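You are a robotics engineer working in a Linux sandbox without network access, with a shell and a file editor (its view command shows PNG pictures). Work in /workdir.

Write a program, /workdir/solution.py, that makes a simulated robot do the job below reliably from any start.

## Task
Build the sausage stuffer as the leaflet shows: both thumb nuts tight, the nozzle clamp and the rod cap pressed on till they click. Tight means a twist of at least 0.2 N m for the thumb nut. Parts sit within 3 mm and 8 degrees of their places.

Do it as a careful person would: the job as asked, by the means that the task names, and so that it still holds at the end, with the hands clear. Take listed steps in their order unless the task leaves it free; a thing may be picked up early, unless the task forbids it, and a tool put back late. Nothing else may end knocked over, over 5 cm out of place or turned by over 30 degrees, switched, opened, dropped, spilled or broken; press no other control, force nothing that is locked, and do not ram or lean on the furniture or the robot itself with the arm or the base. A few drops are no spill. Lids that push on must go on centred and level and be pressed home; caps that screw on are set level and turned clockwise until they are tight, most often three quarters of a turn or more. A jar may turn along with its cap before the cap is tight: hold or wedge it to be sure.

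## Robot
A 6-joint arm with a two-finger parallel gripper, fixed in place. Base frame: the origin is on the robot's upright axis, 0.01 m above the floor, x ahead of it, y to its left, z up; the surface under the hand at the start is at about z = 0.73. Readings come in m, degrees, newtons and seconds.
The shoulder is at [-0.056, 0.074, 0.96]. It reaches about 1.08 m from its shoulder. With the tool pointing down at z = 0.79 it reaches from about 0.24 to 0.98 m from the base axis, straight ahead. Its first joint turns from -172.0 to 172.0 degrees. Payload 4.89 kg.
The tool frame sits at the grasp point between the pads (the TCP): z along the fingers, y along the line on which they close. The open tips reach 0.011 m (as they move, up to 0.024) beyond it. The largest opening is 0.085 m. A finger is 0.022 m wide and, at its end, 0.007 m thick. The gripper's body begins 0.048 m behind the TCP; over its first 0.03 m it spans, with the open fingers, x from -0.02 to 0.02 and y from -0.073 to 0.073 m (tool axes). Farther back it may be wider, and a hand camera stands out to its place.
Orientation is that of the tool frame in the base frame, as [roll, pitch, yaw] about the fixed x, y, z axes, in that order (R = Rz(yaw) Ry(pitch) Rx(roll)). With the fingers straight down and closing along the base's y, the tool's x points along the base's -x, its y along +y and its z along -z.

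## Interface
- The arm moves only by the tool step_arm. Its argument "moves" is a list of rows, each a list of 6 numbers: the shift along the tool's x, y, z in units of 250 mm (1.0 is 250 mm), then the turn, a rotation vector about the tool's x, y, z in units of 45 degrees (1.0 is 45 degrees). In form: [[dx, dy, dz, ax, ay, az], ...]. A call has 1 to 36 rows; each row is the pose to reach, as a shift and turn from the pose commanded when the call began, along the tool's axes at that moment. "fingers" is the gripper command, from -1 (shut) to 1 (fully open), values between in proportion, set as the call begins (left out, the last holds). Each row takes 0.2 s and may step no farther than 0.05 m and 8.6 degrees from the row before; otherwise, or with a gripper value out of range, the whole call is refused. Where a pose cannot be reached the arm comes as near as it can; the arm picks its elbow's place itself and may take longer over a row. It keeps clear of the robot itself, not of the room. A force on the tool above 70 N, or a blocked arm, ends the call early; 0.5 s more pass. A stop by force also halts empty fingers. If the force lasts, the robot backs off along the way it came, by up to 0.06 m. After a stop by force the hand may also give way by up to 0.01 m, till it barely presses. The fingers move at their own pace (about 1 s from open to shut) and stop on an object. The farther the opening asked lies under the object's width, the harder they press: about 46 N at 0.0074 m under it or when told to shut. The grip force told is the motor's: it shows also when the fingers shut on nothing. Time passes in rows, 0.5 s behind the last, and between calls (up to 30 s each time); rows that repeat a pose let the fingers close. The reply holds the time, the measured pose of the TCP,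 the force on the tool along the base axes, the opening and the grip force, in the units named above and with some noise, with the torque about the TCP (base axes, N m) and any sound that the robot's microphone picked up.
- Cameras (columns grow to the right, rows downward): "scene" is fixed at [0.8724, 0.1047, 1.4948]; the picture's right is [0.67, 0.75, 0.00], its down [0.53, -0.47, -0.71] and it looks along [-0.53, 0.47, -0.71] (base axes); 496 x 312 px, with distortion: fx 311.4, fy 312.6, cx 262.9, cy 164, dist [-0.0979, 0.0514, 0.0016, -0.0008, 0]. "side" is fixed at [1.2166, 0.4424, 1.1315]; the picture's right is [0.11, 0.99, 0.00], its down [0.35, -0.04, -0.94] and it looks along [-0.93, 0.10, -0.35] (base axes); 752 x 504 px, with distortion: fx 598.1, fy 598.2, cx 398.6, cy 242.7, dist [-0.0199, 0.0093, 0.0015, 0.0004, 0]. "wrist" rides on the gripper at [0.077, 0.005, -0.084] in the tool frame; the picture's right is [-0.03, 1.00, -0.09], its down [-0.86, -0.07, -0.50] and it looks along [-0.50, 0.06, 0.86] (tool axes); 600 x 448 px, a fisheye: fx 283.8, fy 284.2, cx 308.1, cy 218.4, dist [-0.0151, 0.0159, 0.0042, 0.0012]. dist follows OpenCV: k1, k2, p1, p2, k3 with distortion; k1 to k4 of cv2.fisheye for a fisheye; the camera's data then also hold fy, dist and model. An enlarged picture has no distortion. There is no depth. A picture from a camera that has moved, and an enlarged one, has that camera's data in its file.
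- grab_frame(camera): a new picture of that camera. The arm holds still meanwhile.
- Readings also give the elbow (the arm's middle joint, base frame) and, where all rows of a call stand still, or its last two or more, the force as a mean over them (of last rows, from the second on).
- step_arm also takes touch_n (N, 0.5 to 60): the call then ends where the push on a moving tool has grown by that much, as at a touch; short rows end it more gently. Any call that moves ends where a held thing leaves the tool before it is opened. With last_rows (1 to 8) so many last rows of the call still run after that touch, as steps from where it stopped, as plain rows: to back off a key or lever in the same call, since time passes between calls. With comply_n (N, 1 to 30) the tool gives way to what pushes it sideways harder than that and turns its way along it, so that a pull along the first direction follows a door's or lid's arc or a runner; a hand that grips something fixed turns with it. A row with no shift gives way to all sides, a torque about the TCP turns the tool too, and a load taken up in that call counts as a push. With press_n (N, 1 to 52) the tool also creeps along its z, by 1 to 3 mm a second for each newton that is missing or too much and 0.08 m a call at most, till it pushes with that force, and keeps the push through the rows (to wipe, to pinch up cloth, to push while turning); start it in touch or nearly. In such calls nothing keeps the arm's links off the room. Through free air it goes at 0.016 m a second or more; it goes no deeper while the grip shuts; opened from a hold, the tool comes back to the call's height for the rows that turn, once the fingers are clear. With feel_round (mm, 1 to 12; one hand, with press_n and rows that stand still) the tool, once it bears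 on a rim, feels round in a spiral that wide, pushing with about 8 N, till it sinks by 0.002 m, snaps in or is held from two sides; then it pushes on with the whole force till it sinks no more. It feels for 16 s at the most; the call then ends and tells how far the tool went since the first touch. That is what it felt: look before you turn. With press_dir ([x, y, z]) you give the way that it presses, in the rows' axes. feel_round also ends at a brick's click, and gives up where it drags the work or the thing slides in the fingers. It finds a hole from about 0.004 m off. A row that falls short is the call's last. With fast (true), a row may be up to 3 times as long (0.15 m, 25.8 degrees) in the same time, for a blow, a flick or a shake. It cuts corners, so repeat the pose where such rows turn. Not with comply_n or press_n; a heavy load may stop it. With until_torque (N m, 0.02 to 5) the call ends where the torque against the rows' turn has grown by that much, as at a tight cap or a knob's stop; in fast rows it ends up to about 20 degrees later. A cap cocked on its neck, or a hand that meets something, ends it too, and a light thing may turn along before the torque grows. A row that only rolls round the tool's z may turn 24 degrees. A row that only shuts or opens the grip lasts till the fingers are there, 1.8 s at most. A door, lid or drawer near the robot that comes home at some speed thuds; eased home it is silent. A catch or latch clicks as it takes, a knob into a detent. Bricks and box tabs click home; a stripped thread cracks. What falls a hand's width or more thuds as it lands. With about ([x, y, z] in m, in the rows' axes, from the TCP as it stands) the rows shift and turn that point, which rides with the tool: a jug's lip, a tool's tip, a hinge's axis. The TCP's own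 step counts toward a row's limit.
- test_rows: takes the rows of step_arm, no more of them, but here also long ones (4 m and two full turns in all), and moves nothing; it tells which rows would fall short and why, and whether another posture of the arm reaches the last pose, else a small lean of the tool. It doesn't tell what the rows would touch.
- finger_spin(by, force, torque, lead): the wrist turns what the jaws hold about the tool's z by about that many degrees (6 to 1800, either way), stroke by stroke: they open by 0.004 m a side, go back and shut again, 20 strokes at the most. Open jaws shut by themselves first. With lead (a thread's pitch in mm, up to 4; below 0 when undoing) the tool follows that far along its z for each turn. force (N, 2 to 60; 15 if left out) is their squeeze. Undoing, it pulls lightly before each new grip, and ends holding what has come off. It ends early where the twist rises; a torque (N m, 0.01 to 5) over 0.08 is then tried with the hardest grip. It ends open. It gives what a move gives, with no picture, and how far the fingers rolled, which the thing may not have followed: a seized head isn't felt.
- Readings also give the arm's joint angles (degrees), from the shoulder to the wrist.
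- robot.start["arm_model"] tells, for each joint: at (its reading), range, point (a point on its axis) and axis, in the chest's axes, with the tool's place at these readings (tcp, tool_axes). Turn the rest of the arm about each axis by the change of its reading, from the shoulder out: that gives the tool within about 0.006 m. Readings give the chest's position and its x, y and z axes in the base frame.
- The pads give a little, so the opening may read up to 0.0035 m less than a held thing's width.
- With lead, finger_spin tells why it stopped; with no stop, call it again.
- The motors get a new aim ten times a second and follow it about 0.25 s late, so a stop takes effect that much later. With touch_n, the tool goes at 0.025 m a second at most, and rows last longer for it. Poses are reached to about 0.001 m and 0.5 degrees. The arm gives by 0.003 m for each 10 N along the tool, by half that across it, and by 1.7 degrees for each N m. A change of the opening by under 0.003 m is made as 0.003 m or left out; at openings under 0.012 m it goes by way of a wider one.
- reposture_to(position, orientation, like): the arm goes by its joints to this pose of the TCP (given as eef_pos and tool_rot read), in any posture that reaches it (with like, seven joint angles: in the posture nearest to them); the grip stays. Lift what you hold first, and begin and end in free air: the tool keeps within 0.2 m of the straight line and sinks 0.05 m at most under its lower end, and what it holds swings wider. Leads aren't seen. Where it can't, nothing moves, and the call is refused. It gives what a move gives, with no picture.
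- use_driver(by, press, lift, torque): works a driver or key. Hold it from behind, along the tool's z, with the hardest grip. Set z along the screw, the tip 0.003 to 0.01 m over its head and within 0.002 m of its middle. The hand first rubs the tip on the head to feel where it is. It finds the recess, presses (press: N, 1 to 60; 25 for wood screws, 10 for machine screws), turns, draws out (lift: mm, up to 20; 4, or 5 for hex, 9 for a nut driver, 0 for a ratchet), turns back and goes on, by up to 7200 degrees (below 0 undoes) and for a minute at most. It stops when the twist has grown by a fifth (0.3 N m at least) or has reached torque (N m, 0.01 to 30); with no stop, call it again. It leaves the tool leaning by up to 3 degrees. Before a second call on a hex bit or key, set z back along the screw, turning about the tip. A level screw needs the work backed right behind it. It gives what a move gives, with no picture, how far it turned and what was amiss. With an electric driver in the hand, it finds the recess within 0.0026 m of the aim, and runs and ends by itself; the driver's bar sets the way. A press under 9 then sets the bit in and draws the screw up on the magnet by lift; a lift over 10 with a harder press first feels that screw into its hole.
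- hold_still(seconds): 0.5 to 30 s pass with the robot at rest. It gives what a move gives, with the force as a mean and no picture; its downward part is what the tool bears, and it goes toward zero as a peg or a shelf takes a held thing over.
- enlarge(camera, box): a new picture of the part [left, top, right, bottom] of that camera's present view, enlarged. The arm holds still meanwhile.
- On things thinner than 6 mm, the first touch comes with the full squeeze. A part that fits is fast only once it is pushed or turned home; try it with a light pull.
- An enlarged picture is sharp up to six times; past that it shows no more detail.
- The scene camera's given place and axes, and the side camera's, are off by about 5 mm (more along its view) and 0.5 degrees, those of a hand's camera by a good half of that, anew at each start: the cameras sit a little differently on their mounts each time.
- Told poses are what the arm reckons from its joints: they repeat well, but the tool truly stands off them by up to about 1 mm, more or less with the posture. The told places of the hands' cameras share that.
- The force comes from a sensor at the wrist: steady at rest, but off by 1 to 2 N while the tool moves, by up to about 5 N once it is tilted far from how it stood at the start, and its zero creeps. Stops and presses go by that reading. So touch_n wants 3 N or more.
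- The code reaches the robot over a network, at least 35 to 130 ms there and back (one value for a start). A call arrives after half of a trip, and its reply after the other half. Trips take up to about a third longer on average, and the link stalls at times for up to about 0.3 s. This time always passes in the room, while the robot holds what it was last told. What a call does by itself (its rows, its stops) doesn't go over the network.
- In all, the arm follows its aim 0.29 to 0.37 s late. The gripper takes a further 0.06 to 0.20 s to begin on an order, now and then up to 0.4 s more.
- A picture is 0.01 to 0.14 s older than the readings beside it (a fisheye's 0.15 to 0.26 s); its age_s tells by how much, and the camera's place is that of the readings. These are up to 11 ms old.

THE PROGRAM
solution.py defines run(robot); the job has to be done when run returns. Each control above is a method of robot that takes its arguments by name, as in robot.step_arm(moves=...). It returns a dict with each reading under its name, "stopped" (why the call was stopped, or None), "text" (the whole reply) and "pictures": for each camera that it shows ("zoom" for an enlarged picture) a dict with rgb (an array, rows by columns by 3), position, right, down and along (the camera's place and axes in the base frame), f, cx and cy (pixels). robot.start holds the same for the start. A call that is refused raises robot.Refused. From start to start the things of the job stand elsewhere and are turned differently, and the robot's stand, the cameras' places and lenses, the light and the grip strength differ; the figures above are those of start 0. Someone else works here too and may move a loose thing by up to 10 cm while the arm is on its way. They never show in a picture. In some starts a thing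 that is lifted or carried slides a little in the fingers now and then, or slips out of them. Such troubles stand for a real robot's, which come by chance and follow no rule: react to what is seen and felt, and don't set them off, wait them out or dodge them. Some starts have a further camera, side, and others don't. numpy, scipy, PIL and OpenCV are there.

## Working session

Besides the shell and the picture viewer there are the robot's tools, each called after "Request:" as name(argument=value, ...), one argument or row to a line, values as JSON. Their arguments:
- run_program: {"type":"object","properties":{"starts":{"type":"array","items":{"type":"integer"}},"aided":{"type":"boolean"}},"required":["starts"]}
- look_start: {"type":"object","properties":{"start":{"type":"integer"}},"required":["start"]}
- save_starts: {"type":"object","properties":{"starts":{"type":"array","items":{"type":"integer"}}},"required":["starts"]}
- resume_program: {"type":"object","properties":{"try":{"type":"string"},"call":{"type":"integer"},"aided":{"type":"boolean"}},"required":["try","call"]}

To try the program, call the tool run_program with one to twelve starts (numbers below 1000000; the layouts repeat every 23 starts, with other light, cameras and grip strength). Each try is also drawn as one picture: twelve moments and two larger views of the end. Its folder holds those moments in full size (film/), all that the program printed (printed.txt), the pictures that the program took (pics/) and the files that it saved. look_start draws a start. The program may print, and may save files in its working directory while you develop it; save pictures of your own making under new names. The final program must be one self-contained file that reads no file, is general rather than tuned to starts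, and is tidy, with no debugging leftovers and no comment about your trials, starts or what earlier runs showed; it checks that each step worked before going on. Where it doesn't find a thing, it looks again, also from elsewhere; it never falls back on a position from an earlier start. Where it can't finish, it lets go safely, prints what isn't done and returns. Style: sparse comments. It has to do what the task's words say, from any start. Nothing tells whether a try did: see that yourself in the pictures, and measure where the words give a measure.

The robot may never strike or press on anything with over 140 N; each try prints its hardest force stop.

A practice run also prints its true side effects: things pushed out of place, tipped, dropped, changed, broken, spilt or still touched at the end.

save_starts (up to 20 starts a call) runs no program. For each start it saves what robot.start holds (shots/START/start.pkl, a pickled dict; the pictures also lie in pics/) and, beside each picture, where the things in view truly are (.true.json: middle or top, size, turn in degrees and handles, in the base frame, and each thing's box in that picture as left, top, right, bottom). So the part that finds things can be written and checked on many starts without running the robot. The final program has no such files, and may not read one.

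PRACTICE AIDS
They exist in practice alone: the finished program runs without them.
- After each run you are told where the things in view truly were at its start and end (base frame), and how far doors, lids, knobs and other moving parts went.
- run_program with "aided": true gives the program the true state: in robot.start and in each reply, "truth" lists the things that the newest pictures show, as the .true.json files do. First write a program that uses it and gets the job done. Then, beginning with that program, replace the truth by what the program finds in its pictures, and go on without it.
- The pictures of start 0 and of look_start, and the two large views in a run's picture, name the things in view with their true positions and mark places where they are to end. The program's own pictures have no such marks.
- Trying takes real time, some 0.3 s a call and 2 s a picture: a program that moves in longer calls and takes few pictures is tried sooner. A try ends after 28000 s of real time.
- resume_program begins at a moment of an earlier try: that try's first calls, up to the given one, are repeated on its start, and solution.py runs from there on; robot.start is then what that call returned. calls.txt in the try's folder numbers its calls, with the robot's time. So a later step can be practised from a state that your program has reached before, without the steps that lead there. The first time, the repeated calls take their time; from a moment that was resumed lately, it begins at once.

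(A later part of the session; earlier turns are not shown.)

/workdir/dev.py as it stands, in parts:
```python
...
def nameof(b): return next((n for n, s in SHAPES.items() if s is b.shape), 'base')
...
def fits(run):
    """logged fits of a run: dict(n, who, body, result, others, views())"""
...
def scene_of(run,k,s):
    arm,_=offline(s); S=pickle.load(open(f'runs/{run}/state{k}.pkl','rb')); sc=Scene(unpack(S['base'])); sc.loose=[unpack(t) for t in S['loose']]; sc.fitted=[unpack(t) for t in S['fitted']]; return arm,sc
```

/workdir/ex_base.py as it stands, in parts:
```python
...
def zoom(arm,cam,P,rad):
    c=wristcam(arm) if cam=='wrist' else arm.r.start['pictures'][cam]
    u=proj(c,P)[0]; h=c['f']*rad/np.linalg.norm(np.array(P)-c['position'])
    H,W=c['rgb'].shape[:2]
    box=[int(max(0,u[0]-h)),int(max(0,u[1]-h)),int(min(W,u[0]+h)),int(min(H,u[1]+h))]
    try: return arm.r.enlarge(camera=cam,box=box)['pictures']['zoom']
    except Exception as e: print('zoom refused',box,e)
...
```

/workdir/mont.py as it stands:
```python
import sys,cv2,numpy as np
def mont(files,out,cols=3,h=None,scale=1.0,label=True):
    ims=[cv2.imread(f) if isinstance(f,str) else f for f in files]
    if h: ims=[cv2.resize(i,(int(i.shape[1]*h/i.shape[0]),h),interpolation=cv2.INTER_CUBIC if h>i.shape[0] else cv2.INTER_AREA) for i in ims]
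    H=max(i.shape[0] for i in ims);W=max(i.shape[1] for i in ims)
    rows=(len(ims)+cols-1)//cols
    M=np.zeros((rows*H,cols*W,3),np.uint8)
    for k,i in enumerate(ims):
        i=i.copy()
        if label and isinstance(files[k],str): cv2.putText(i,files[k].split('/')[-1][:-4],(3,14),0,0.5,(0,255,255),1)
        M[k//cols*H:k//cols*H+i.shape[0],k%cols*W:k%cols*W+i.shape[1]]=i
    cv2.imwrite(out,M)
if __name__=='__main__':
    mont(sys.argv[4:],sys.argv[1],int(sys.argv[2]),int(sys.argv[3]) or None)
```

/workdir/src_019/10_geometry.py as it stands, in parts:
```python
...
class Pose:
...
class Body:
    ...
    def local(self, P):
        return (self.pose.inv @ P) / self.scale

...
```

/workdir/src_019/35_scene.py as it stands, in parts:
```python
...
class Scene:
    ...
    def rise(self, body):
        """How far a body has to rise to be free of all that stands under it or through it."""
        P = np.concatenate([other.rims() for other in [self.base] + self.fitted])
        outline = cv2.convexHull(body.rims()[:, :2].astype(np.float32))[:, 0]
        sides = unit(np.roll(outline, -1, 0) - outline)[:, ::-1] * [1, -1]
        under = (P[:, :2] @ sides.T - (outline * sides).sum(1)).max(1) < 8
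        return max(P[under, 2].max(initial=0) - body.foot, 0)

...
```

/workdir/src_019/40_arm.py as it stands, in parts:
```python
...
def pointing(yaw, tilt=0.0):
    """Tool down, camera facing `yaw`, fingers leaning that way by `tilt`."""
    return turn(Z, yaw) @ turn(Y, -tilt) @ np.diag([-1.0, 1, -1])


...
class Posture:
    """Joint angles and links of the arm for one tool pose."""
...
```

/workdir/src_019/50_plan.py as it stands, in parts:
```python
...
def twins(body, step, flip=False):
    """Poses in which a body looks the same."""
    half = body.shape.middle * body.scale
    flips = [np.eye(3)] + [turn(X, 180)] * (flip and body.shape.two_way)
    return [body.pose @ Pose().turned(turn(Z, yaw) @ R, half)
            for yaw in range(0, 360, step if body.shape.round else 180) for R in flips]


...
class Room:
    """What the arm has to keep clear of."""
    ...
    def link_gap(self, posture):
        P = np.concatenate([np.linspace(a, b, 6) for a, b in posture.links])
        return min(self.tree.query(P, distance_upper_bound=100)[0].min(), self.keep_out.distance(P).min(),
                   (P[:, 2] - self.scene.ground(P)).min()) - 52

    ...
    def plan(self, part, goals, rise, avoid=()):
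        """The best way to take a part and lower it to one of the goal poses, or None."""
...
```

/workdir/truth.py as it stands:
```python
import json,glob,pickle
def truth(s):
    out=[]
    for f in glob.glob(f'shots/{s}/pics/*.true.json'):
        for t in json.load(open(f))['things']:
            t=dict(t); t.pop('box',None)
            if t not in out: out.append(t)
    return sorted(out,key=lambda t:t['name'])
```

View /workdir/runs/019_start9/film.png

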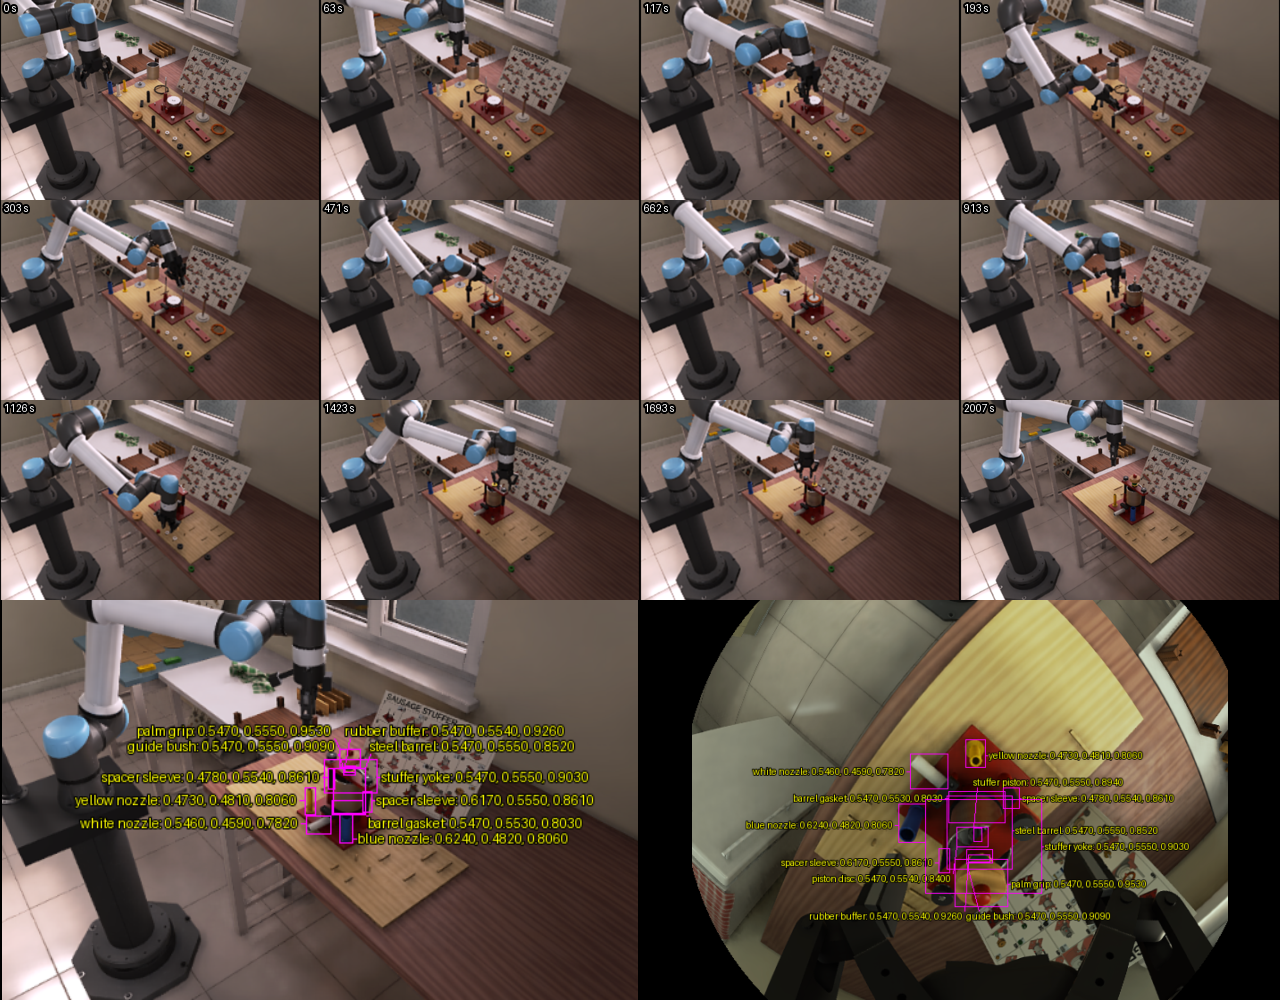

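```bash
cd /workdir; for r in 017 018 019; do for d in runs/${r}_*; do echo $d $(stat -c '%y' $d/state0.pkl $d/log.txt $d/film.png 2>/dev/null | cut -c6-19); done; done; ls -la --time-style=full-iso mc1.txt; ls runs/019_start8 | grep -v jpg; nproc; uptime; df -h /workdir | tail -1
```

```text
runs/017_start0 01-05 16:14:33 01-05 17:45:21 01-01 00:00:00
runs/017_start24 01-05 16:13:14 01-05 17:26:12 01-01 00:00:00
runs/017_start25 01-05 16:10:19 01-05 17:44:26 01-01 00:00:00
runs/017_start3 01-05 16:15:10 01-05 17:13:31 01-01 00:00:00
runs/017_start30 01-05 16:15:56 01-05 17:42:54 01-01 00:00:00
runs/017_start4 01-05 16:15:55 01-05 17:22:16 01-01 00:00:00
runs/017_start46 01-05 16:12:00 01-05 17:38:52 01-01 00:00:00
runs/017_start49 01-05 16:14:58 01-05 17:47:12 01-01 00:00:00
runs/017_start5 01-05 16:14:53 01-05 16:35:57 01-01 00:00:00
runs/017_start50 01-05 16:04:14 01-01 00:00:00
runs/017_start51 01-05 16:12:04 01-05 17:30:00 01-01 00:00:00
runs/017_start6 01-05 16:13:58 01-05 17:22:16 01-01 00:00:00
runs/018_start69 01-05 18:26:57 01-05 20:57:02 01-01 00:00:00
runs/018_start70 01-05 18:27:49 01-05 20:00:29 01-01 00:00:00
runs/018_start71 01-05 18:28:26 01-05 19:53:14 01-01 00:00:00
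runs/018_start72 01-05 18:29:29 01-05 19:49:59
runs/018_start73 01-05 18:36:42 01-05 19:46:05
runs/018_start74 01-05 18:25:38 01-05 19:38:46 01-01 00:00:00
runs/018_start76 01-05 18:32:04 01-05 19:52:12 01-01 00:00:00
runs/018_start92 01-05 18:26:51 01-05 20:21:05 01-01 00:00:00
runs/018_start94 01-05 18:27:35 01-05 20:53:05 01-01 00:00:00
runs/018_start96 01-05 18:36:05 01-05 19:45:36 01-01 00:00:00
runs/018_start97 01-05 18:27:14 01-05 19:40:59 01-01 00:00:00
runs/019_start10 01-05 21:50:08 01-05 23:07:57 01-01 00:00:00
runs/019_start11 01-05 21:51:04 01-05 22:55:03 01-01 00:00:00
runs/019_start12 01-05 21:50:40 01-05 22:56:52 01-01 00:00:00
runs/019_start13 01-05 21:51:43 01-05 23:05:45 01-01 00:00:00
runs/019_start14 01-05 21:51:03 01-05 23:09:10 01-01 00:00:00
runs/019_start15 01-05 21:48:54 01-05 22:50:53 01-01 00:00:00
runs/019_start16 01-05 21:47:08 01-05 22:48:57 01-01 00:00:00
runs/019_start17 01-05 21:53:35 01-05 23:07:59 01-01 00:00:00
runs/019_start18 01-05 21:52:06 01-05 23:01:55 01-01 00:00:00
runs/019_start19 01-05 21:48:30 01-05 23:03:23 01-01 00:00:00
runs/019_start8 01-05 21:51:10 01-05 23:00:54 01-01 00:00:00
runs/019_start9 01-05 21:50:55 01-05 23:00:03 01-01 00:00:00
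-rw-r--r-- 1 agent agent 24306 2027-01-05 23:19:20.093714489 +0000 mc1.txt
calls.txt
film
film.png
fits.pkl
log.txt
pics
printed.txt
solution.py
state0.pkl
state1.pkl
state10.pkl
state11.pkl
state12.pkl
state13.pkl
state14.pkl
state15.pkl
state16.pkl
state17.pkl
state18.pkl
state19.pkl
state2.pkl
state3.pkl
state4.pkl
state5.pkl
state6.pkl
state7.pkl
state8.pkl
state9.pkl
2
 05:24:15 up 19:29,  0 users,  load average: 0.00, 0.00, 0.00
/dev/vda        252G  7.9G   74G  10% /
```

```bash
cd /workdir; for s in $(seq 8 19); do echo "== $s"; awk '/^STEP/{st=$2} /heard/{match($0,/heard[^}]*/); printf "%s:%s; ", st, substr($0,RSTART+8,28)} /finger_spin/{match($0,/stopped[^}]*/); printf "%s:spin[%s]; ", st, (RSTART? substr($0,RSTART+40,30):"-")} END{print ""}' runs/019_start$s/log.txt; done
```

```text
== 8
1:'snap'}; 13:spin[-]; 13:spin[-]; 13:spin[o the torque asked for', 'fing]; 14:spin[-]; 14:spin[-]; 14:spin[o the torque asked for', 'fing]; 17:'snap'}; 
== 9
1:'snap'}; 5:'thud'}; 13:spin[-]; 13:spin[-]; 13:spin[o the torque asked for', 'fing]; 14:spin[-]; 14:spin[-]; 14:spin[o the torque asked for', 'fing]; 17:'snap'}; 
== 10
1:'snap'}; 13:spin[-]; 13:spin[-]; 13:spin[o the torque asked for', 'fing]; 14:spin[-]; 14:spin[-]; 14:spin[o the torque asked for', 'fing]; 17:'snap'}; 
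== 11
1:'snap'}; 13:spin[-]; 13:spin[-]; 13:spin[o the torque asked for', 'fing]; 14:spin[-]; 14:spin[-]; 14:spin[o the torque asked for', 'fing]; 17:'snap'}; 
== 12
1:'snap'}; 13:spin[-]; 13:spin[-]; 13:spin[o the torque asked for', 'fing]; 14:spin[-]; 14:spin[-]; 14:spin[o the torque asked for', 'fing]; 17:'snap'}; 
== 13
1:'snap'}; 13:spin[-]; 13:spin[-]; 13:spin[o the torque asked for', 'fing]; 14:spin[-]; 14:spin[-]; 14:spin[o the torque asked for', 'fing]; 17:'snap'}; 
== 14
1:'snap', 'hardest press of ba; 13:spin[-]; 13:spin[-]; 13:spin[o the torque asked for', 'hard]; 14:spin[-]; 14:spin[-]; 14:spin[o the torque asked for', 'hard]; 17:'snap', 'hardest press of ba; 
== 15
1:'snap'}; 13:spin[-]; 13:spin[-]; 13:spin[o the torque asked for', 'fing]; 14:spin[-]; 14:spin[-]; 14:spin[o the torque asked for', 'fing]; 17:'snap'}; 
== 16
1:'snap'}; 13:spin[-]; 13:spin[o the torque asked for', 'fing]; 14:spin[-]; 14:spin[o the torque asked for', 'fing]; 17:'snap'}; 
== 17
1:'snap'}; 13:spin[-]; 13:spin[-]; 13:spin[o the torque asked for', 'fing]; 14:spin[-]; 14:spin[-]; 14:spin[o the torque asked for', 'fing]; 17:'snap'}; 
== 18
1:'snap'}; 13:spin[-]; 13:spin[-]; 13:spin[o the torque asked for', 'fing]; 14:spin[-]; 14:spin[-]; 14:spin[o the torque asked for', 'fing]; 17:'snap'}; 
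== 19
1:'snap'}; 13:spin[-]; 13:spin[-]; 13:spin[o the torque asked for', 'fing]; 14:spin[-]; 14:spin[-]; 14:spin[o the torque asked for', 'fing]; 17:'snap'}; 
```

```bash
cd /workdir && grep -h -A12 "finger_spin" runs/019_start8/log.txt | cut -c1-330 | head -30; for s in $(seq 8 19); do echo "$s: $(grep 'SEE over' runs/019_start$s/log.txt | grep -E 'nut|cap|clamp' | sed -E 's/SEE over (\w+).* d(\[[^]]*\]).*tilt ([0-9.]+) sup ([0-9.]+).*/\1 \2 \3 \4/' | tr -s ' ' | tr '\n' ';')"; done
```

```text
  #479 t895 finger_spin {'by': 1800, 'force': 15, 'torque': 0.3, 'lead': 1.25} p[575.8 512.7 943.6] F[ 0.5 -0.1 -0.2] T[-0.01  0.08 -0.01] w40.6 g0 {'fingers rolled': 1050.0, 'strokes': 7}
  #480 t958 finger_spin {'by': 1800, 'force': 15, 'torque': 0.3, 'lead': 1.25} p[575.9 513.4 942.1] F[ 0.6 -0.2 -0.4] T[0.01 0.11 0.01] w40.6 g0 {'fingers rolled': 900.0, 'strokes': 6}
  #481 t1006 finger_spin {'by': 1800, 'force': 15, 'torque': 0.3, 'lead': 1.25} p[575.8 512.9 941.8] F[ 0.5  0.1 -0.3] T[-0.01  0.1   0.01] w40.6 g0 {'stopped': 'the twist at the wrist rose to the torque asked for', 'fingers rolled': 384.0, 'strokes': 5}
  #482 t1007 3 {'fingers': 0.14} p[575.8 512.9 941.7] F[ 0.4  0.  -0.2] T[0.02 0.07 0.01] w48.6 g0 
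  #483 t1008 3  p[575.6 513.  951.7] F[ 0.7 -0.3 -0.7] T[ 0.03  0.14 -0.02] w48.6 g0 
  #484 t1010 7  p[575.5 512.7 981.5] F[ 0.4  0.  -0.7] T[-0.05  0.11 -0.01] w48.6 g0 
  #485 t1015 22  p[ 507.6  502.5 1039.3] F[ 0.5  0.1 -0.3] T[0.03 0.12 0.01] w48.6 g0 
  #488 t1020 21  p[427.2 473.6 992.3] F[1.1 0.  0. ] T[0.   0.19 0.03] w48.6 g0 
  #491 t1025 21  p[ 450.5  359.8 1176.9] F[ 1.2 -0.1 -0.4] T[-0.02  0.22  0.07] w48.6 g0 
  #494 t1030 20  p[540.1 395.6 990.6] F[ 0.5  0.8 -0.1] T[-0.06  0.01  0.03] w48.6 g0 
  #497 t1035 19  p[ 634.8  445.6 1097.1] F[-0.5  0.7 -0.1] T[-0.16 -0.04  0.03] w48.6 g0 
  #500 t1039 17  p[ 508.9  496.3 1019.3] F[ 0.3 -0.2 -0.3] T[0.03 0.05 0.02] w48.6 g0 
INFO follow [0.1  0.11 0.  ] [ 0.   -0.    0.06]
SEE over nut [503] at [576.  512.9 915.7] d[0.2 0.  0.3] rot[0.2 0.1 0. ] tilt 0.2 sup 0.83 tint 0.98
STEP 14 nut real 2932
--
  #537 t1170 finger_spin {'by': 1800, 'force': 15, 'torque': 0.3, 'lead': 1.25} p[442.3 519.5 943.5] F[ 0.3  0.  -0.2] T[ 0.03  0.1  -0.01] w41.3 g0 {'fingers rolled': 1050.0, 'strokes': 7}
  #538 t1236 finger_spin {'by': 1800, 'force': 15, 'torque': 0.3, 'lead': 1.25} p[442.8 519.9 942.3] F[ 0.4 -0.3  0.8] T[0.07 0.1  0.  ] w41.3 g0 {'fingers rolled': 900.0, 'strokes': 6}
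  #539 t1283 finger_spin {'by': 1800, 'force': 15, 'torque': 0.3, 'lead': 1.25} p[442.7 520.4 941.5] F[ 0.5 -0.3 -0.5] T[0.09 0.08 0.01] w40.6 g0 {'stopped': 'the twist at the wrist rose to the torque asked for', 'fingers rolled': 384.0, 'strokes': 5}
  #540 t1285 3 {'fingers': 0.14} p[442.7 520.4 941.5] F[ 0.5 -0.4 -0.6] T[0.1 0.1 0. ] w48.6 g0 
  #541 t1286 3  p[442.6 520.5 951.5] F[ 0.7 -0.5 -0.1] T[0.08 0.15 0.  ] w48.6 g0 
  #542 t1288 7  p[442.7 520.7 981.6] F[ 0.1 -0.2 -0.2] T[0.   0.02 0.  ] w48.6 g0 
  #543 t1293 23  p[ 506.9  503.5 1039.3] F[ 0.2  0.  -0.2] T[-0.03  0.08  0.  ] w48.6 g0 
  #546 t1298 21  p[427.2 474.2 991.9] F[1.2 0.1 0.2] T[0.04 0.19 0.04] w48.6 g0 
  #549 t1304 21  p[ 451.5  359.1 1177.1] F[ 0.5 -0.1  0.1] T[0.   0.12 0.03] w48.6 g0 
  #552 t1308 20  p[540.  394.5 990.6] F[ 0.4  1.  -0.1] T[-0.16  0.06  0.07] w48.6 g0 
  #555 t1313 19  p[ 635.   445.3 1096.5] F[-0.4 -0.2  0.3] T[ 0.01 -0.06 -0.03] w48.6 g0 
  #558 t1317 17  p[ 508.8  495.5 1019.5] F[ 0.6  0.5 -0.2] T[-0.07  0.12  0.02] w48.6 g0 
INFO follow [ 0.   -0.04 -0.  ] [-0.   -0.   -0.09]
SEE over nut [561] at [442.2 520.2 915. ] d[-1.   0.1 -0.3] rot[0.8 0.8 0. ] tilt 1.1 sup 0.76 tint 0.95
8: clamp [ 0.2 -0. 1. ] 0.1 0.87;clamp [ 0.3 -0.4 -0.2] 0.3 0.87;nut [ 0.3 -0.1 6.6] 0.8 0.61;nut [0.2 0. 0.3] 0.2 0.83;nut [0.3 0.3 6.5] 0.9 0.71;nut [-1. 0.1 -0.3] 1.1 0.76;cap [-0.9 0.2 0.3] 0.6 0.85;cap [-0.9 0.2 -0.2] 0.1 0.84;
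9: clamp [0.1 0.2 1.1] 1.8 0.85;clamp [0. 0.2 0.1] 0.2 0.87;nut [0.6 0.2 6.8] 0.6 0.72;nut [ 0.2 0.2 -0. ] 1.4 0.79;nut [0.6 0.2 6.7] 0.3 0.78;nut [-0.2 0.3 -0.4] 0.8 0.74;cap [0.2 0.4 0.5] 0.7 0.85;cap [ 0.1 -0.1 0. ] 0.2 0.81;
10: clamp [-0.1 0. 0.4] 0.2 0.86;nut [0.4 0. 6.1] 0.6 0.71;nut [ 0.3 -0.2 0.1] 0.7 0.83;nut [0.3 0.3 6.3] 0.5 0.79;nut [-0.1 -0.2 0.3] 1.2 0.80;cap [0.3 0.6 0.5] 0.8 0.82;cap [0.3 0.1 0.1] 0.1 0.82;
11: clamp [-0.5 0.3 0.8] 1.7 0.84;clamp [-0.6 -0.1 -0.3] 0.5 0.87;nut [0.6 0.3 6.8] 0.8 0.81;nut [ 0.3 -0. -0.1] 0.4 0.85;nut [0.6 0.6 7.1] 0.2 0.85;nut [-0.2 -0. 0.1] 1.7 0.83;cap [0.2 0.2 0.5] 0.9 0.83;cap [ 0.4 -0.1 -0.1] 0.1 0.83;
12: clamp [0.5 0.7 1. ] 0.3 0.89;clamp [ 0.7 0.2 -0.1] 0.2 0.88;nut [0.8 0.5 6.9] 0.4 0.77;nut [ 0. 0. -0.5] 0.8 0.81;nut [ 0.3 -0.3 4.9] 0.6 0.69;nut [-0.7 0.1 -0.1] 1.0 0.74;cap [0.4 0.5 0.3] 0.6 0.84;cap [-0.3 0.5 -0. ] 0.4 0.82;
13: clamp [ 0.1 -0. 0.6] 0.8 0.83;clamp [ 0.1 -0.1 -0.1] 0.5 0.85;nut [0.8 0.1 7.2] 0.6 0.74;nut [ 0.1 -0.1 -0.1] 0.3 0.82;nut [0.5 0.2 7.2] 0.5 0.79;nut [-0.5 -0.2 -0.8] 1.1 0.79;cap [-0.3 0. -0.3] 0.3 0.81;
14: clamp [ 0.4 -0. 1.4] 0.3 0.88;clamp [ 0.1 -0.1 0.5] 0.3 0.88;nut [0.4 0.6 7.1] 0.4 0.77;nut [ 0.3 -0.2 -0.3] 0.2 0.84;nut [ 0.1 -0.2 6.8] 0.6 0.81;nut [-0.6 -0.1 -0.6] 0.1 0.78;cap [-0.3 0.1 0.6] 0.6 0.83;cap [-0.6 0.2 -0.2] 0.1 0.84;
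15: clamp [-0.3 -0.2 1.2] 0.2 0.82;clamp [-0.2 0.2 0.1] 0.2 0.89;nut [0.1 0.2 6.4] 0.9 0.58;nut [ 0.2 -0.2 0.1] 0.2 0.83;nut [0.3 0.5 6.1] 0.5 0.78;nut [-0.4 0. -0.3] 1.1 0.77;cap [ 0.5 -0.1 0.6] 0.3 0.85;cap [ 0.4 -0. -0.1] 0.2 0.85;
16: clamp [-0.3 -0. -0.3] 0.5 0.87;nut [ 0.6 -0.4 4.8] 0.2 0.76;nut [0.1 0.1 0.1] 0.7 0.78;nut [0.1 0. 5.4] 0.7 0.78;nut [-0.3 0.2 -0.3] 0.3 0.70;cap [-0.2 -0.2 -0.4] 0.2 0.79;
17: clamp [-0. -0.1 -0.2] 0.4 0.83;nut [0.7 0.2 6.7] 0.2 0.71;nut [ 0.5 -0.1 -0.3] 0.5 0.79;nut [ 0. -0.2 6.5] 0.5 0.74;nut [-0.4 -0.4 0.1] 1.6 0.73;cap [0.5 0.5 0.2] 0.7 0.77;cap [-0.1 0.1 -0. ] 0.6 0.77;
18: clamp [0.2 0.2 0.4] 0.1 0.88;nut [ 0.5 -0.3 6.9] 0.5 0.75;nut [ 0.5 0.1 -0.1] 0.9 0.84;nut [ 0.2 -0.2 6.6] 1.0 0.76;nut [-0.6 0. -0.6] 0.1 0.78;cap [0. 0.2 0.2] 0.6 0.85;cap [-0.1 -0.1 -0.3] 0.2 0.87;
19: clamp [ 0.3 -0. 0.9] 0.2 0.89;clamp [ 0.3 -0.1 -0.3] 0.4 0.88;nut [0.6 0.4 6.1] 0.7 0.77;nut [-0.2 -0.1 0. ] 0.5 0.84;nut [0.2 0.2 5.7] 0.4 0.80;nut [-0.4 0.1 -0.2] 1.1 0.79;cap [-0.5 -0.2 -0.3] 0.2 0.83;
```

```bash
cd /workdir && grep -n "hardest" runs/019_start14/log.txt | head -1 | cut -c1-400; n=$(grep -n "hardest" runs/019_start14/log.txt | head -1 | cut -d: -f1); sed -n "$((n-8>0?n-8:1)),$((n+4))p" runs/019_start14/log.txt | cut -c1-420; grep -o "hardest[^}]*" runs/019_start14/log.txt | cut -c1-200| sed -E "s/, '(fingers|heard|felt).*//" | sort | uniq -c | sort -rn | head; grep -l "hardest" runs/01[6789]*/log.txt; cat runs/019_start14/printed.txt | head
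```

```text
58:  #77 t186 11 {'touch_n': 6.0} p[174.9 528.2 810.8] F[-2.1  0.9  3. ] T[ 0.18 -0.56  0.24] w37.6 g0 {'the forearm leant on something, up to 40 N': '', 'hardest press of base, trunk or arm so far': '40 N'}
  #69 t164 1  p[ 732.4  366.8 1051.9] F[0.8 0.7 0.2] T[-0.12  0.14 -0.05] w85.2 g0 
STEP 0 white nozzle real 543
  #70 t170 26  p[239.  471.1 910.2] F[-0.3  0.7  0.5] T[-0.04 -0.14  0.05] w85.2 g0 
  #72 t174 14  p[162.1 611.9 909.3] F[-0.3  0.8  0.8] T[-0.03 -0.11  0.03] w85.2 g0 
SEE inspect white nozzle [71, 73] at [160.4 519.6 778.6] d[-0.2 -0.2 -1.3] rot[-0.1 -0.4 -0.6] tilt 0.1 sup 0.67 tint 0.86
PLAN white nozzle c7.4 g2.3 tilt -70 tip [-7.52  0.   58.38] w 21.6 op 16 8.9s
  #74 t179 1 {'fingers': -0.11} p[162.1 612.  909.3] F[-0.2  0.5  0.7] T[-0.02 -0.08  0.04] w37.6 g0 
  #75 t183 19  p[174.3 526.9 859.2] F[-1.7  1.3  2.9] T[ 0.18 -0.57  0.29] w37.6 g0 
  #77 t186 11 {'touch_n': 6.0} p[174.9 528.2 810.8] F[-2.1  0.9  3. ] T[ 0.18 -0.56  0.24] w37.6 g0 {'the forearm leant on something, up to 40 N': '', 'hardest press of base, trunk or arm so far': '40 N'}
  #78 t188 4 {'fingers': -1.0} p[175.1 528.7 810.4] F[-2.   1.   3.4] T[ 0.19 -0.57  0.21] w20.8 g43 {'the forearm leant on something, up to 40 N': '', 'hardest press of base, trunk or arm so far': '40 N'}
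  #79 t190 5 {'touch_n': 15} p[174.1 527.2 825.8] F[-1.7  1.1  2.7] T[ 0.17 -0.53  0.22] w20.8 g43 {'the forearm leant on something, up to 37 N': '', 'hardest press of base, trunk or arm so far': '40 N'}
  #80 t194 17  p[483.5 454.9 983.7] F[1.4 1.1 0.7] T[-0.19  0.15  0.05] w20.8 g43 {'hardest press of base, trunk or arm so far': '40 N'}
  #81 t198 12  p[530.  426.9 858.2] F[1.9 0.5 0.5] T[-0.1   0.21  0.05] w20.8 g43 {'hardest press of base, trunk or arm so far': '40 N'}
    482 hardest press of base, trunk or arm so far': '40 N'
runs/017_start0/log.txt
runs/017_start30/log.txt
runs/017_start5/log.txt
runs/018_start76/log.txt
runs/019_start14/log.txt
```

```bash
cd /workdir; for f in runs/017_start0 runs/017_start30 runs/017_start5 runs/018_start76 runs/019_start14; do echo == $f; awk '/^STEP/{st=$2" "$3" "$4} /leant|struck|bump|hit /{print st": "$0}' $f/log.txt | cut -c1-260 | head -5; done; sed -n '72,80p' runs/019_start14/calls.txt | cut -c1-200; ls runs/019_start14/film; cat dev.py
```

```text
== runs/017_start0
== runs/017_start30
== runs/017_start5
== runs/018_start76
4 seal real:   #253 t538 21  p[367.6 478.1 812.7] F[-0.4 -2.2 -2.9] T[ 0.19 -0.05 -0.17] w26.8 g0 {'stopped': 'stopped in row 19: the arm was blocked (hand on something outside); the commanded pose is now the measured one', 'the wrist leant on something, up to
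== runs/019_start14
0 white nozzle:   #77 t186 11 {'touch_n': 6.0} p[174.9 528.2 810.8] F[-2.1  0.9  3. ] T[ 0.18 -0.56  0.24] w37.6 g0 {'the forearm leant on something, up to 40 N': '', 'hardest press of base, trunk or arm so far': '40 N'}
0 white nozzle:   #78 t188 4 {'fingers': -1.0} p[175.1 528.7 810.4] F[-2.   1.   3.4] T[ 0.19 -0.57  0.21] w20.8 g43 {'the forearm leant on something, up to 40 N': '', 'hardest press of base, trunk or arm so far': '40 N'}
0 white nozzle:   #79 t190 5 {'touch_n': 15} p[174.1 527.2 825.8] F[-1.7  1.1  2.7] T[ 0.17 -0.53  0.22] w20.8 g43 {'the forearm leant on something, up to 37 N': '', 'hardest press of base, trunk or arm so far': '40 N'}
72 173.8 s step_arm
73 173.8 s enlarge
74 178.8 s step_arm
75 183.3 s step_arm
76 183.4 s enlarge
77 186.3 s step_arm
78 188.5 s step_arm
79 190.2 s step_arm
80 194.5 s step_arm
00_0s.png
01_53s.png
02_105s.png
03_194s.png
04_270s.png
05_376s.png
06_517s.png
07_708s.png
08_926s.png
09_1224s.png
10_1481s.png
11_1704s.png
import glob,pickle,sys,time
for _f in sorted(glob.glob('/workdir/src/*.py')): exec(compile(open(_f).read(),_f,'exec'))
from mont import mont
np.set_printoptions(precision=2,suppress=True,linewidth=160)
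def overlay(view,bodies,k=1.5,step=None,others=(),crop=False,gamma=0.8):
    im=(255*(view.rgb[...,::-1]/255.)**gamma).astype('uint8')
    im=cv2.resize(im,None,fx=k,fy=k,interpolation=cv2.INTER_CUBIC); U=[]
    for b in bodies:
        P,T,rim=b.outline(view.pose.p,step or 6*view.grain(b.pose.p))
        s=view.sees(P,others)
        for u,r in zip((view.project(P[s])+.5)*k-.5,rim[s]):
            cv2.circle(im,(int(u[0]*16),int(u[1]*16)),12,(255,255,0) if r else (0,255,0),-1,cv2.LINE_AA,4); U.append(u)
    if crop and U:
        U=np.array(U);c=(U.min(0)+U.max(0))/2;h=(U.max(0)-U.min(0)).max()*0.6+8
        im=cv2.resize(cv2.getRectSubPix(im,(int(2*h),int(2*h)),tuple(map(float,c))),(crop,crop),interpolation=cv2.INTER_AREA)
    elif crop: im=cv2.resize(im,(crop,crop))
    return im
def key(q): return tuple(q.at.p)+(tuple(q.cut.ravel()) if isinstance(q,Lathe) else (*q.lo,*q.hi,q.rounding,q.holes))
def dimfit(make,dims,pose,views,scale=1.0,free='xyz',mount=None,reaches=(2,1.5,1,.7,.5,.4,.4),fixed=(),loose=0.3,prior=1.0):
    """fit named dims + pose (+ mount) + per view shift"""
    names=[k for k in dims if k not in fixed]; dims=dict(dims); d0=dict(dims); nv=len(views); shifts=np.zeros((nv,3))
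    for reach in reaches:
        rows=[];res=[];W=[]
        for i,v in enumerate(views):
            if mount is not None: v.pose=v.told@mount
            b=Body(Shape(make(**dims)),pose+shifts[i],scale); step=4*v.grain(pose.p)
            P,T,rim=b.outline(v.pose.p,step); s=v.sees(P); P,T,rim=P[s],T[s],rim[s]
            if len(P)<5: continue
            g,o,w=match_edges(v,P,T,max(reach,1.5*v.grain(pose.p)))
            J=np.zeros((len(P),len(names)+12+3*nv))
            from scipy.spatial import cKDTree
            for j,n in enumerate(names):
                S2=[q for q,o_ in zip(make(**{**dims,n:dims[n]+0.01}),b.shape.solids) if key(q)!=key(o_)]
                P2=[b.world(q.at@e[0]) for q in S2 for e in q.outline(q.at.inv@b.local(v.pose.p),step,True)]
                if not P2: continue
                P2=np.concatenate(P2)
                if not len(P2): continue
                dd,ii=cKDTree(P2).query(P); J[:,j]=np.where(dd<0.04,((P2[ii]-P)*g).sum(1)/0.01,0)
            m=len(names)
            J[:,m:m+3]=g; J[:,m+3:m+6]=np.cross(P-pose.p,g)
            J[:,m+6:m+9]=-g@v.pose.R; J[:,m+9:m+12]=-np.cross(P-v.pose.p,g)@v.pose.R
            J[:,m+12+3*i:m+15+3*i]=g
            rows.append(J);res.append(o);W.append(w*np.where(rim,1,.5)/(1+(o/(0.4*reach))**2)/(0.3**2+v.grain(pose.p)**2))
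        J=np.vstack(rows);o=np.concatenate(res);w=np.concatenate(W)
        sig=np.r_[[prior]*m,[100 if c in free else 1e-5 for c in 'xyz'],[1 if c in free else 1e-7 for c in 'abc'],[5 if mount is not None else 1e-5]*3,[.02 if mount is not None else 1e-7]*3,[loose]*(3*nv)]
        cur=np.r_[[dims[n]-d0[n] for n in names],np.zeros(12),shifts.ravel()]
        x=np.linalg.solve(J.T@(J*w[:,None])+np.diag(1/sig**2),J.T@(w*o)-cur/sig**2)
        for j,n in enumerate(names): dims[n]+=x[j]
        pose=Pose(pose.p+x[m:m+3],spin(x[m+3:m+6])@pose.R)
        if mount is not None: mount=mount@Pose(x[m+6:m+9],spin(x[m+9:m+12]))
        shifts+=x[m+12:].reshape(-1,3)
    return {k:round(float(v),2) for k,v in dims.items()},pose,mount,shifts,np.sqrt((w*o*o).sum()/w.sum())
def load(s,tags=None,run=None):
    run=run or ('runs/008_start0' if s==0 else f'runs/009_start{s}')
    d=pickle.load(open(run+'/views.pkl','rb'))
    if '/008' in run or '/009' in run: d['base'],d['mount']=pickle.load(open(f'cal{s}.pkl','rb'))
    mount=Pose(*d['mount']); out=[]
    for e in d['views']:
        if tags and e['tag'] not in tags: continue
        v=View(e['cam'],mount); v.tool=Pose(*e['tool']); v.tag=e['tag']; v.q=e['q']
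        v.screens=[Body(Shape(finger_blocks(e['w'])+PALM[:1]),v.tool)]; out.append(v)
    return out,Body(BASE,Pose(*d['base'][:2]),d['base'][2]),mount
from truth import truth
NAMES={'barrel gasket':'gasket','stuffer piston':'piston','piston seal':'seal','piston disc':'disc','steel barrel':'barrel','spacer sleeve':'sleeve','stuffer yoke':'yoke','guide bush':'bush','steel washer':'washer','rubber buffer':'buffer'}
def true_bodies(s,scale):
    out=[]
    for t in truth(s):
        n=NAMES.get(t['name'],t['name']); b=Body(SHAPES[n],Pose(R=turn(Z,t['yaw'])),scale)
        out.append((n,b.moved(b.pose+(1000*np.array(t['centre'])-b.middle)),t['tilt']))
    return out
def offline(s):
    class R_: pass
    r=R_(); r.start=pickle.load(open(f'shots/{s}/start.pkl','rb')); arm=Arm(r)
    (p,R,sc),m=pickle.load(open(f'cal{s}.pkl','rb')); scene=Scene(Body(BASE,Pose(p,turn(Z,heading(R[:,0]))),sc))
    scene.loose=[Body(SHAPES[n],Pose(p,R),sc) for n,p,R in pickle.load(open(f'parts{s}.pkl','rb'))]
    return arm,scene
import json,os
def nameof(b): return next((n for n, s in SHAPES.items() if s is b.shape), 'base')
def unpack(t): return Body(SHAPES.get(t[0], BASE), Pose(t[1], np.array(t[2])), t[3])
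def pic(path,mount=None,white=150.):
    d=json.load(open(path[:-4]+'.json')); d['rgb']=cv2.imread(path)[...,::-1].copy(); return View(d,mount,white)
def fits(run):
    """logged fits of a run: dict(n, who, body, result, others, views())"""
    pics=sorted(glob.glob(f'runs/{run}/pics/*zoom.png'),key=lambda f:int(os.path.basename(f).split('_')[0])); out=[]
    with open(f'runs/{run}/fits.pkl','rb') as f:
        while True:
            try: e=pickle.load(f)
            except EOFError: break
            def views(e=e):
                vs=[]
                for m in e['meta']:
                    v=pic(pics[m['k']],Pose(*m['mount']),m['white']); v.tool=Pose(*m['tool']); v.screens=[Body(Shape(finger_blocks(m['w'])+PALM[:1]),v.tool)]; vs.append(v)
                return vs
            out.append(dict(n=e['n'],who=e['who'],body=unpack(e['body']),result=unpack(e['result']),others=[unpack(t) for t in e['others']],views=views))
    return out
def scene_of(run,k,s):
    arm,_=offline(s); S=pickle.load(open(f'runs/{run}/state{k}.pkl','rb')); sc=Scene(unpack(S['base'])); sc.loose=[unpack(t) for t in S['loose']]; sc.fitted=[unpack(t) for t in S['fitted']]; return arm,sc
```

View /workdir/runs/019_start14/film.png

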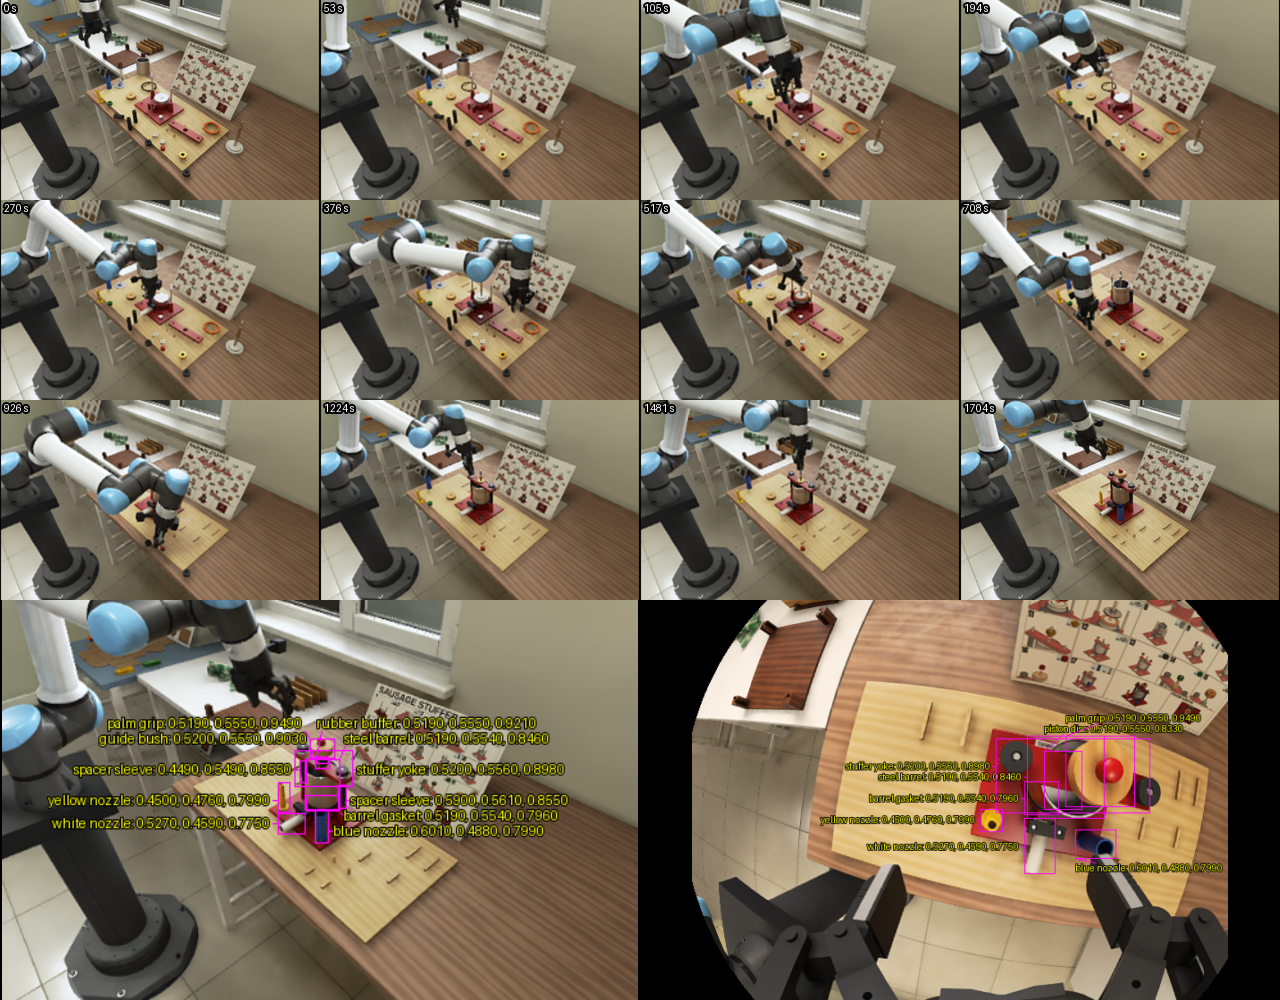

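```bash
cd /workdir && export OMP_NUM_THREADS=1 OPENBLAS_NUM_THREADS=1; for f in runs/017_start0 runs/017_start30 runs/017_start5; do grep -m1 -B1 hardest $f/log.txt | cut -c1-420; done; ls runs/019_start14/pics | head -3; python3 - <<'E'
from dev import *
arm,sc=scene_of('019_start14',0,0)
pics=sorted(glob.glob('runs/019_start14/pics/*zoom.png'),key=lambda f:int(os.path.basename(f).split('_')[0]))
F=fits('019_start14')
part=[b for b in sc.loose if nameof(b)=='white nozzle'][0]
goal=sc.goal; rise=sc.rise(goal)+24
room=Room(arm,sc,part); plan=room.plan(part,twins(goal,15,True),rise)
tool=plan.part.pose@plan.grasp.tool
print(tool.p,tool.R,plan.cost)
P=Posture(arm,tool); print(P.lean,P.bend,P.margin,P.roll); 
for a,b in P.links: print(a,b, sc.base.local(a),sc.base.local(b))
print(room.link_gap(P), arm.origin, sc.base.pose.p, sc.scale)
print(arm.robot.start['arm_model'])
E
```

```text
  #125 t223 6 {'touch_n': 4.5} p[377.1 610.1 822.4] F[-0.7 -1.   3.7] T[0.07 0.01 0.01] w7.6 g45 
  #126 t224 1 {'touch_n': 4.5} p[376.4 609.8 822.7] F[-0.1  0.7  0.9] T[-0.07 -0.02  0.01] w7.6 g46 {'stopped': 'stopped in row 1: the force on the tool passed its limit at 70 N (the readings are from after the stop); the commanded pose is now the measured one', 'stops so far': '1, the hardest at 70 N'}
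  #235 t427 1 {'touch_n': 6.0} p[608.2 530.3 839.5] F[-0.2  1.1  0.9] T[-0.16  0.    0.01] w7.5 g76 
  #236 t429 6 {'touch_n': 4.5} p[608.5 530.4 830.7] F[0.  1.1 0.9] T[-0.16  0.03  0.01] w7.5 g75 {'stopped': 'stopped in row 6: the force on the tool passed its limit at 70 N (the readings are from after the stop); the commanded pose is now the measured one', 'stops so far': '1, the hardest at 70 N'}
  #459 t913 3 {'touch_n': 6.0} p[634.3 406.4 768.4] F[-0.1  0.6  0. ] T[-0.12 -0.02  0.03] w36.7 g0 
  #460 t914 4 {'fingers': -1.0} p[634.1 406.4 770.1] F[-0.8  0.1  2.6] T[-0.04 -0.15  0.02] w0.0 g43 {'stopped': 'stopped in row 1: the force on the tool passed its limit at 70 N (the readings are from after the stop); the commanded pose is now the measured one', 'stops so far': '1, the hardest at 70 N'}
000_scene.json
000_scene.png
000_side.json
[175.53 515.99 792.39] [[-0.33  0.25 -0.91]
 [ 0.08  0.97  0.23]
 [ 0.94 -0.   -0.34]] 6.8574415682937815
40.83292358342174 104.57023133017651 14.880554744274953 25.40801560353933
[305.1  482.67 840.3 ] [409.95 455.7  879.07] [-223.59  -56.46   94.2 ] [-119.34  -92.2   133.64]
[402.3  464.31 861.25] [350.1  420.24 971.77] [-126.42  -82.87  115.51] [-182.87 -123.34  228.04]
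[356.13 425.32 959.01] [449.67 314.53 959.01] [-176.35 -118.67  215.05] [ -90.31 -238.59  215.09]
[438.06 328.29 959.01] [ 272.52  179.37 1281.66] [-100.99 -223.7   215.09] [-280.78 -361.35  543.65]
25.931458977220828 [ 60.2   0.1 960.1] [519.74 555.31 747.87] 0.9824260526183222
{'at': [57.47, -8.51, 0.0, 117.87, 109.36, 90.06, 57.52], 'range': [[-170.0, 170.0], [-95.0, 112.0], [0.0, 0.0], [2.0, 164.0], [-66.0, 273.0], [-170.0, 170.0], [-175.0, 175.0]], 'point': [[0.06, 0.0, 0.0], [-0.0564, 0.0742, 0.0], [-0.0564, 0.0742, 0.0], [0.0203, -0.0492, 0.4203], [0.2191, 0.2626, 0.2904], [0.1121, 0.3309, 0.2904], [0.1659, 0.4151, 0.1904]], 'axis': [[0.0, 0.0, 1.0], [-0.8432, 0.5377, 0.0], [0.0, 0.0, 0.0], [-0.8432, 0.5377, 0.0], [0.8432, -0.5377, 0.0], [-0.5377, -0.8432, 0.0], [0.0009, -0.0006, -1.0]], 'slides': [False, False, False, False, False, False, False], 'tcp': [0.166, 0.415, 0.0483], 'tool_axes': [[-1.0, 0.0009, -0.0009], [0.0009, 1.0, -0.0006], [0.0009, -0.0006, -1.0]]}
```

```bash
cd /workdir && python3 mont.py v/a.png 2 620 start0/pics/000_scene.png start0/pics/000_side.png runs/019_start14/film/07_708s.png runs/019_start9/film/03_193s.png; ls runs/019_start9/film | head -5
```

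```text
00_0s.png
01_63s.png
02_117s.png
03_193s.png
04_303s.png
```

```bash
cd /workdir && export OMP_NUM_THREADS=1 OPENBLAS_NUM_THREADS=1; python3 - <<'E'
from dev import *
arm,sc=scene_of('019_start14',0,0)
part=[b for b in sc.loose if nameof(b)=='white nozzle'][0]
room=Room(arm,sc,part)
for yaw in (28,30,32):
    tool=Pose([174.9,528.2,810.8],pointing(yaw,-70))
    P=Posture(arm,tool); print(P.lean,P.bend,P.margin,P.roll, room.link_gap(P)); 
    for a,b in P.links:
        Q=np.linspace(a,b,60); d,i=room.tree.query(Q); k=d.argmin()
        print(sc.base.local(a),sc.base.local(b), round(d[k],1), k, sc.base.local(room.points[i[k]]))
E
ls runs/019_start14/pics | sed -n '150,175p'
```

```text
53.219891119394944 72.38537325971011 41.90058602121708 8.930835267263117 11.247921431871973
[-227.39   54.35  113.58] [-126.49   98.21  153.55] 97.6 0 [-226.67   53.04   14.2 ]
[-135.87   96.71  134.16] [-168.62   60.15  256.96] 106.8 24 [-75.24   2.35 179.4 ]
[-164.84   64.37  242.78] [-54.88 -34.08 242.8 ] 63.1 44 [-75.24  -2.35 179.4 ]
[-68.53 -21.86 242.8 ] [-279.51 -268.15  475.3 ] 64.8 0 [-70.76  -3.8  179.4 ]
53.78385484670594 71.19433610962962 43.205713551110605 8.36829625837579 10.630644838999345
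[-229.35   58.67  113.58] [-130.04  106.02  153.55] 97.7 0 [-226.85   59.06   14.15]
[-139.3   104.06  134.14] [-171.37   67.51  257.12] 114.2 24 [-75.24   2.35 179.4 ]
[-167.66   71.73  242.92] [-56.68 -25.57 242.94] 62.6 47 [-75.24  -2.35 179.4 ]
[-70.46 -13.49 242.94] [-280.54 -263.86  471.88] 63.1 0 [-70.76  -3.8  179.4 ]
54.333955866425605 70.03443772067115 44.510450683482006 7.816867227081099 10.561988521469246
[-231.47   62.91  113.57] [-133.87  113.7   153.55] 97.8 0 [-226.64   62.06   14.13]
[-142.98  111.3   134.11] [-174.38   74.74  257.27] 119.1 0 [-153.97   94.73   14.48]
[-170.76   78.96  243.05] [-58.77 -17.18 243.06] 62.5 50 [-75.24  -2.35 179.4 ]
[-72.67  -5.25 243.06] [-281.7  -259.62  468.51] 62.6 0 [-73.24  -3.8  179.4 ]
233_zoom.png
239_zoom.json
239_zoom.png
289_zoom.json
289_zoom.png
291_zoom.json
291_zoom.png
293_zoom.json
293_zoom.png
298_zoom.json
298_zoom.png
304_zoom.json
304_zoom.png
306_zoom.json
306_zoom.png
309_zoom.json
309_zoom.png
313_zoom.json
313_zoom.png
322_zoom.json
322_zoom.png
324_zoom.json
324_zoom.png
326_zoom.json
326_zoom.png
330_zoom.json
```

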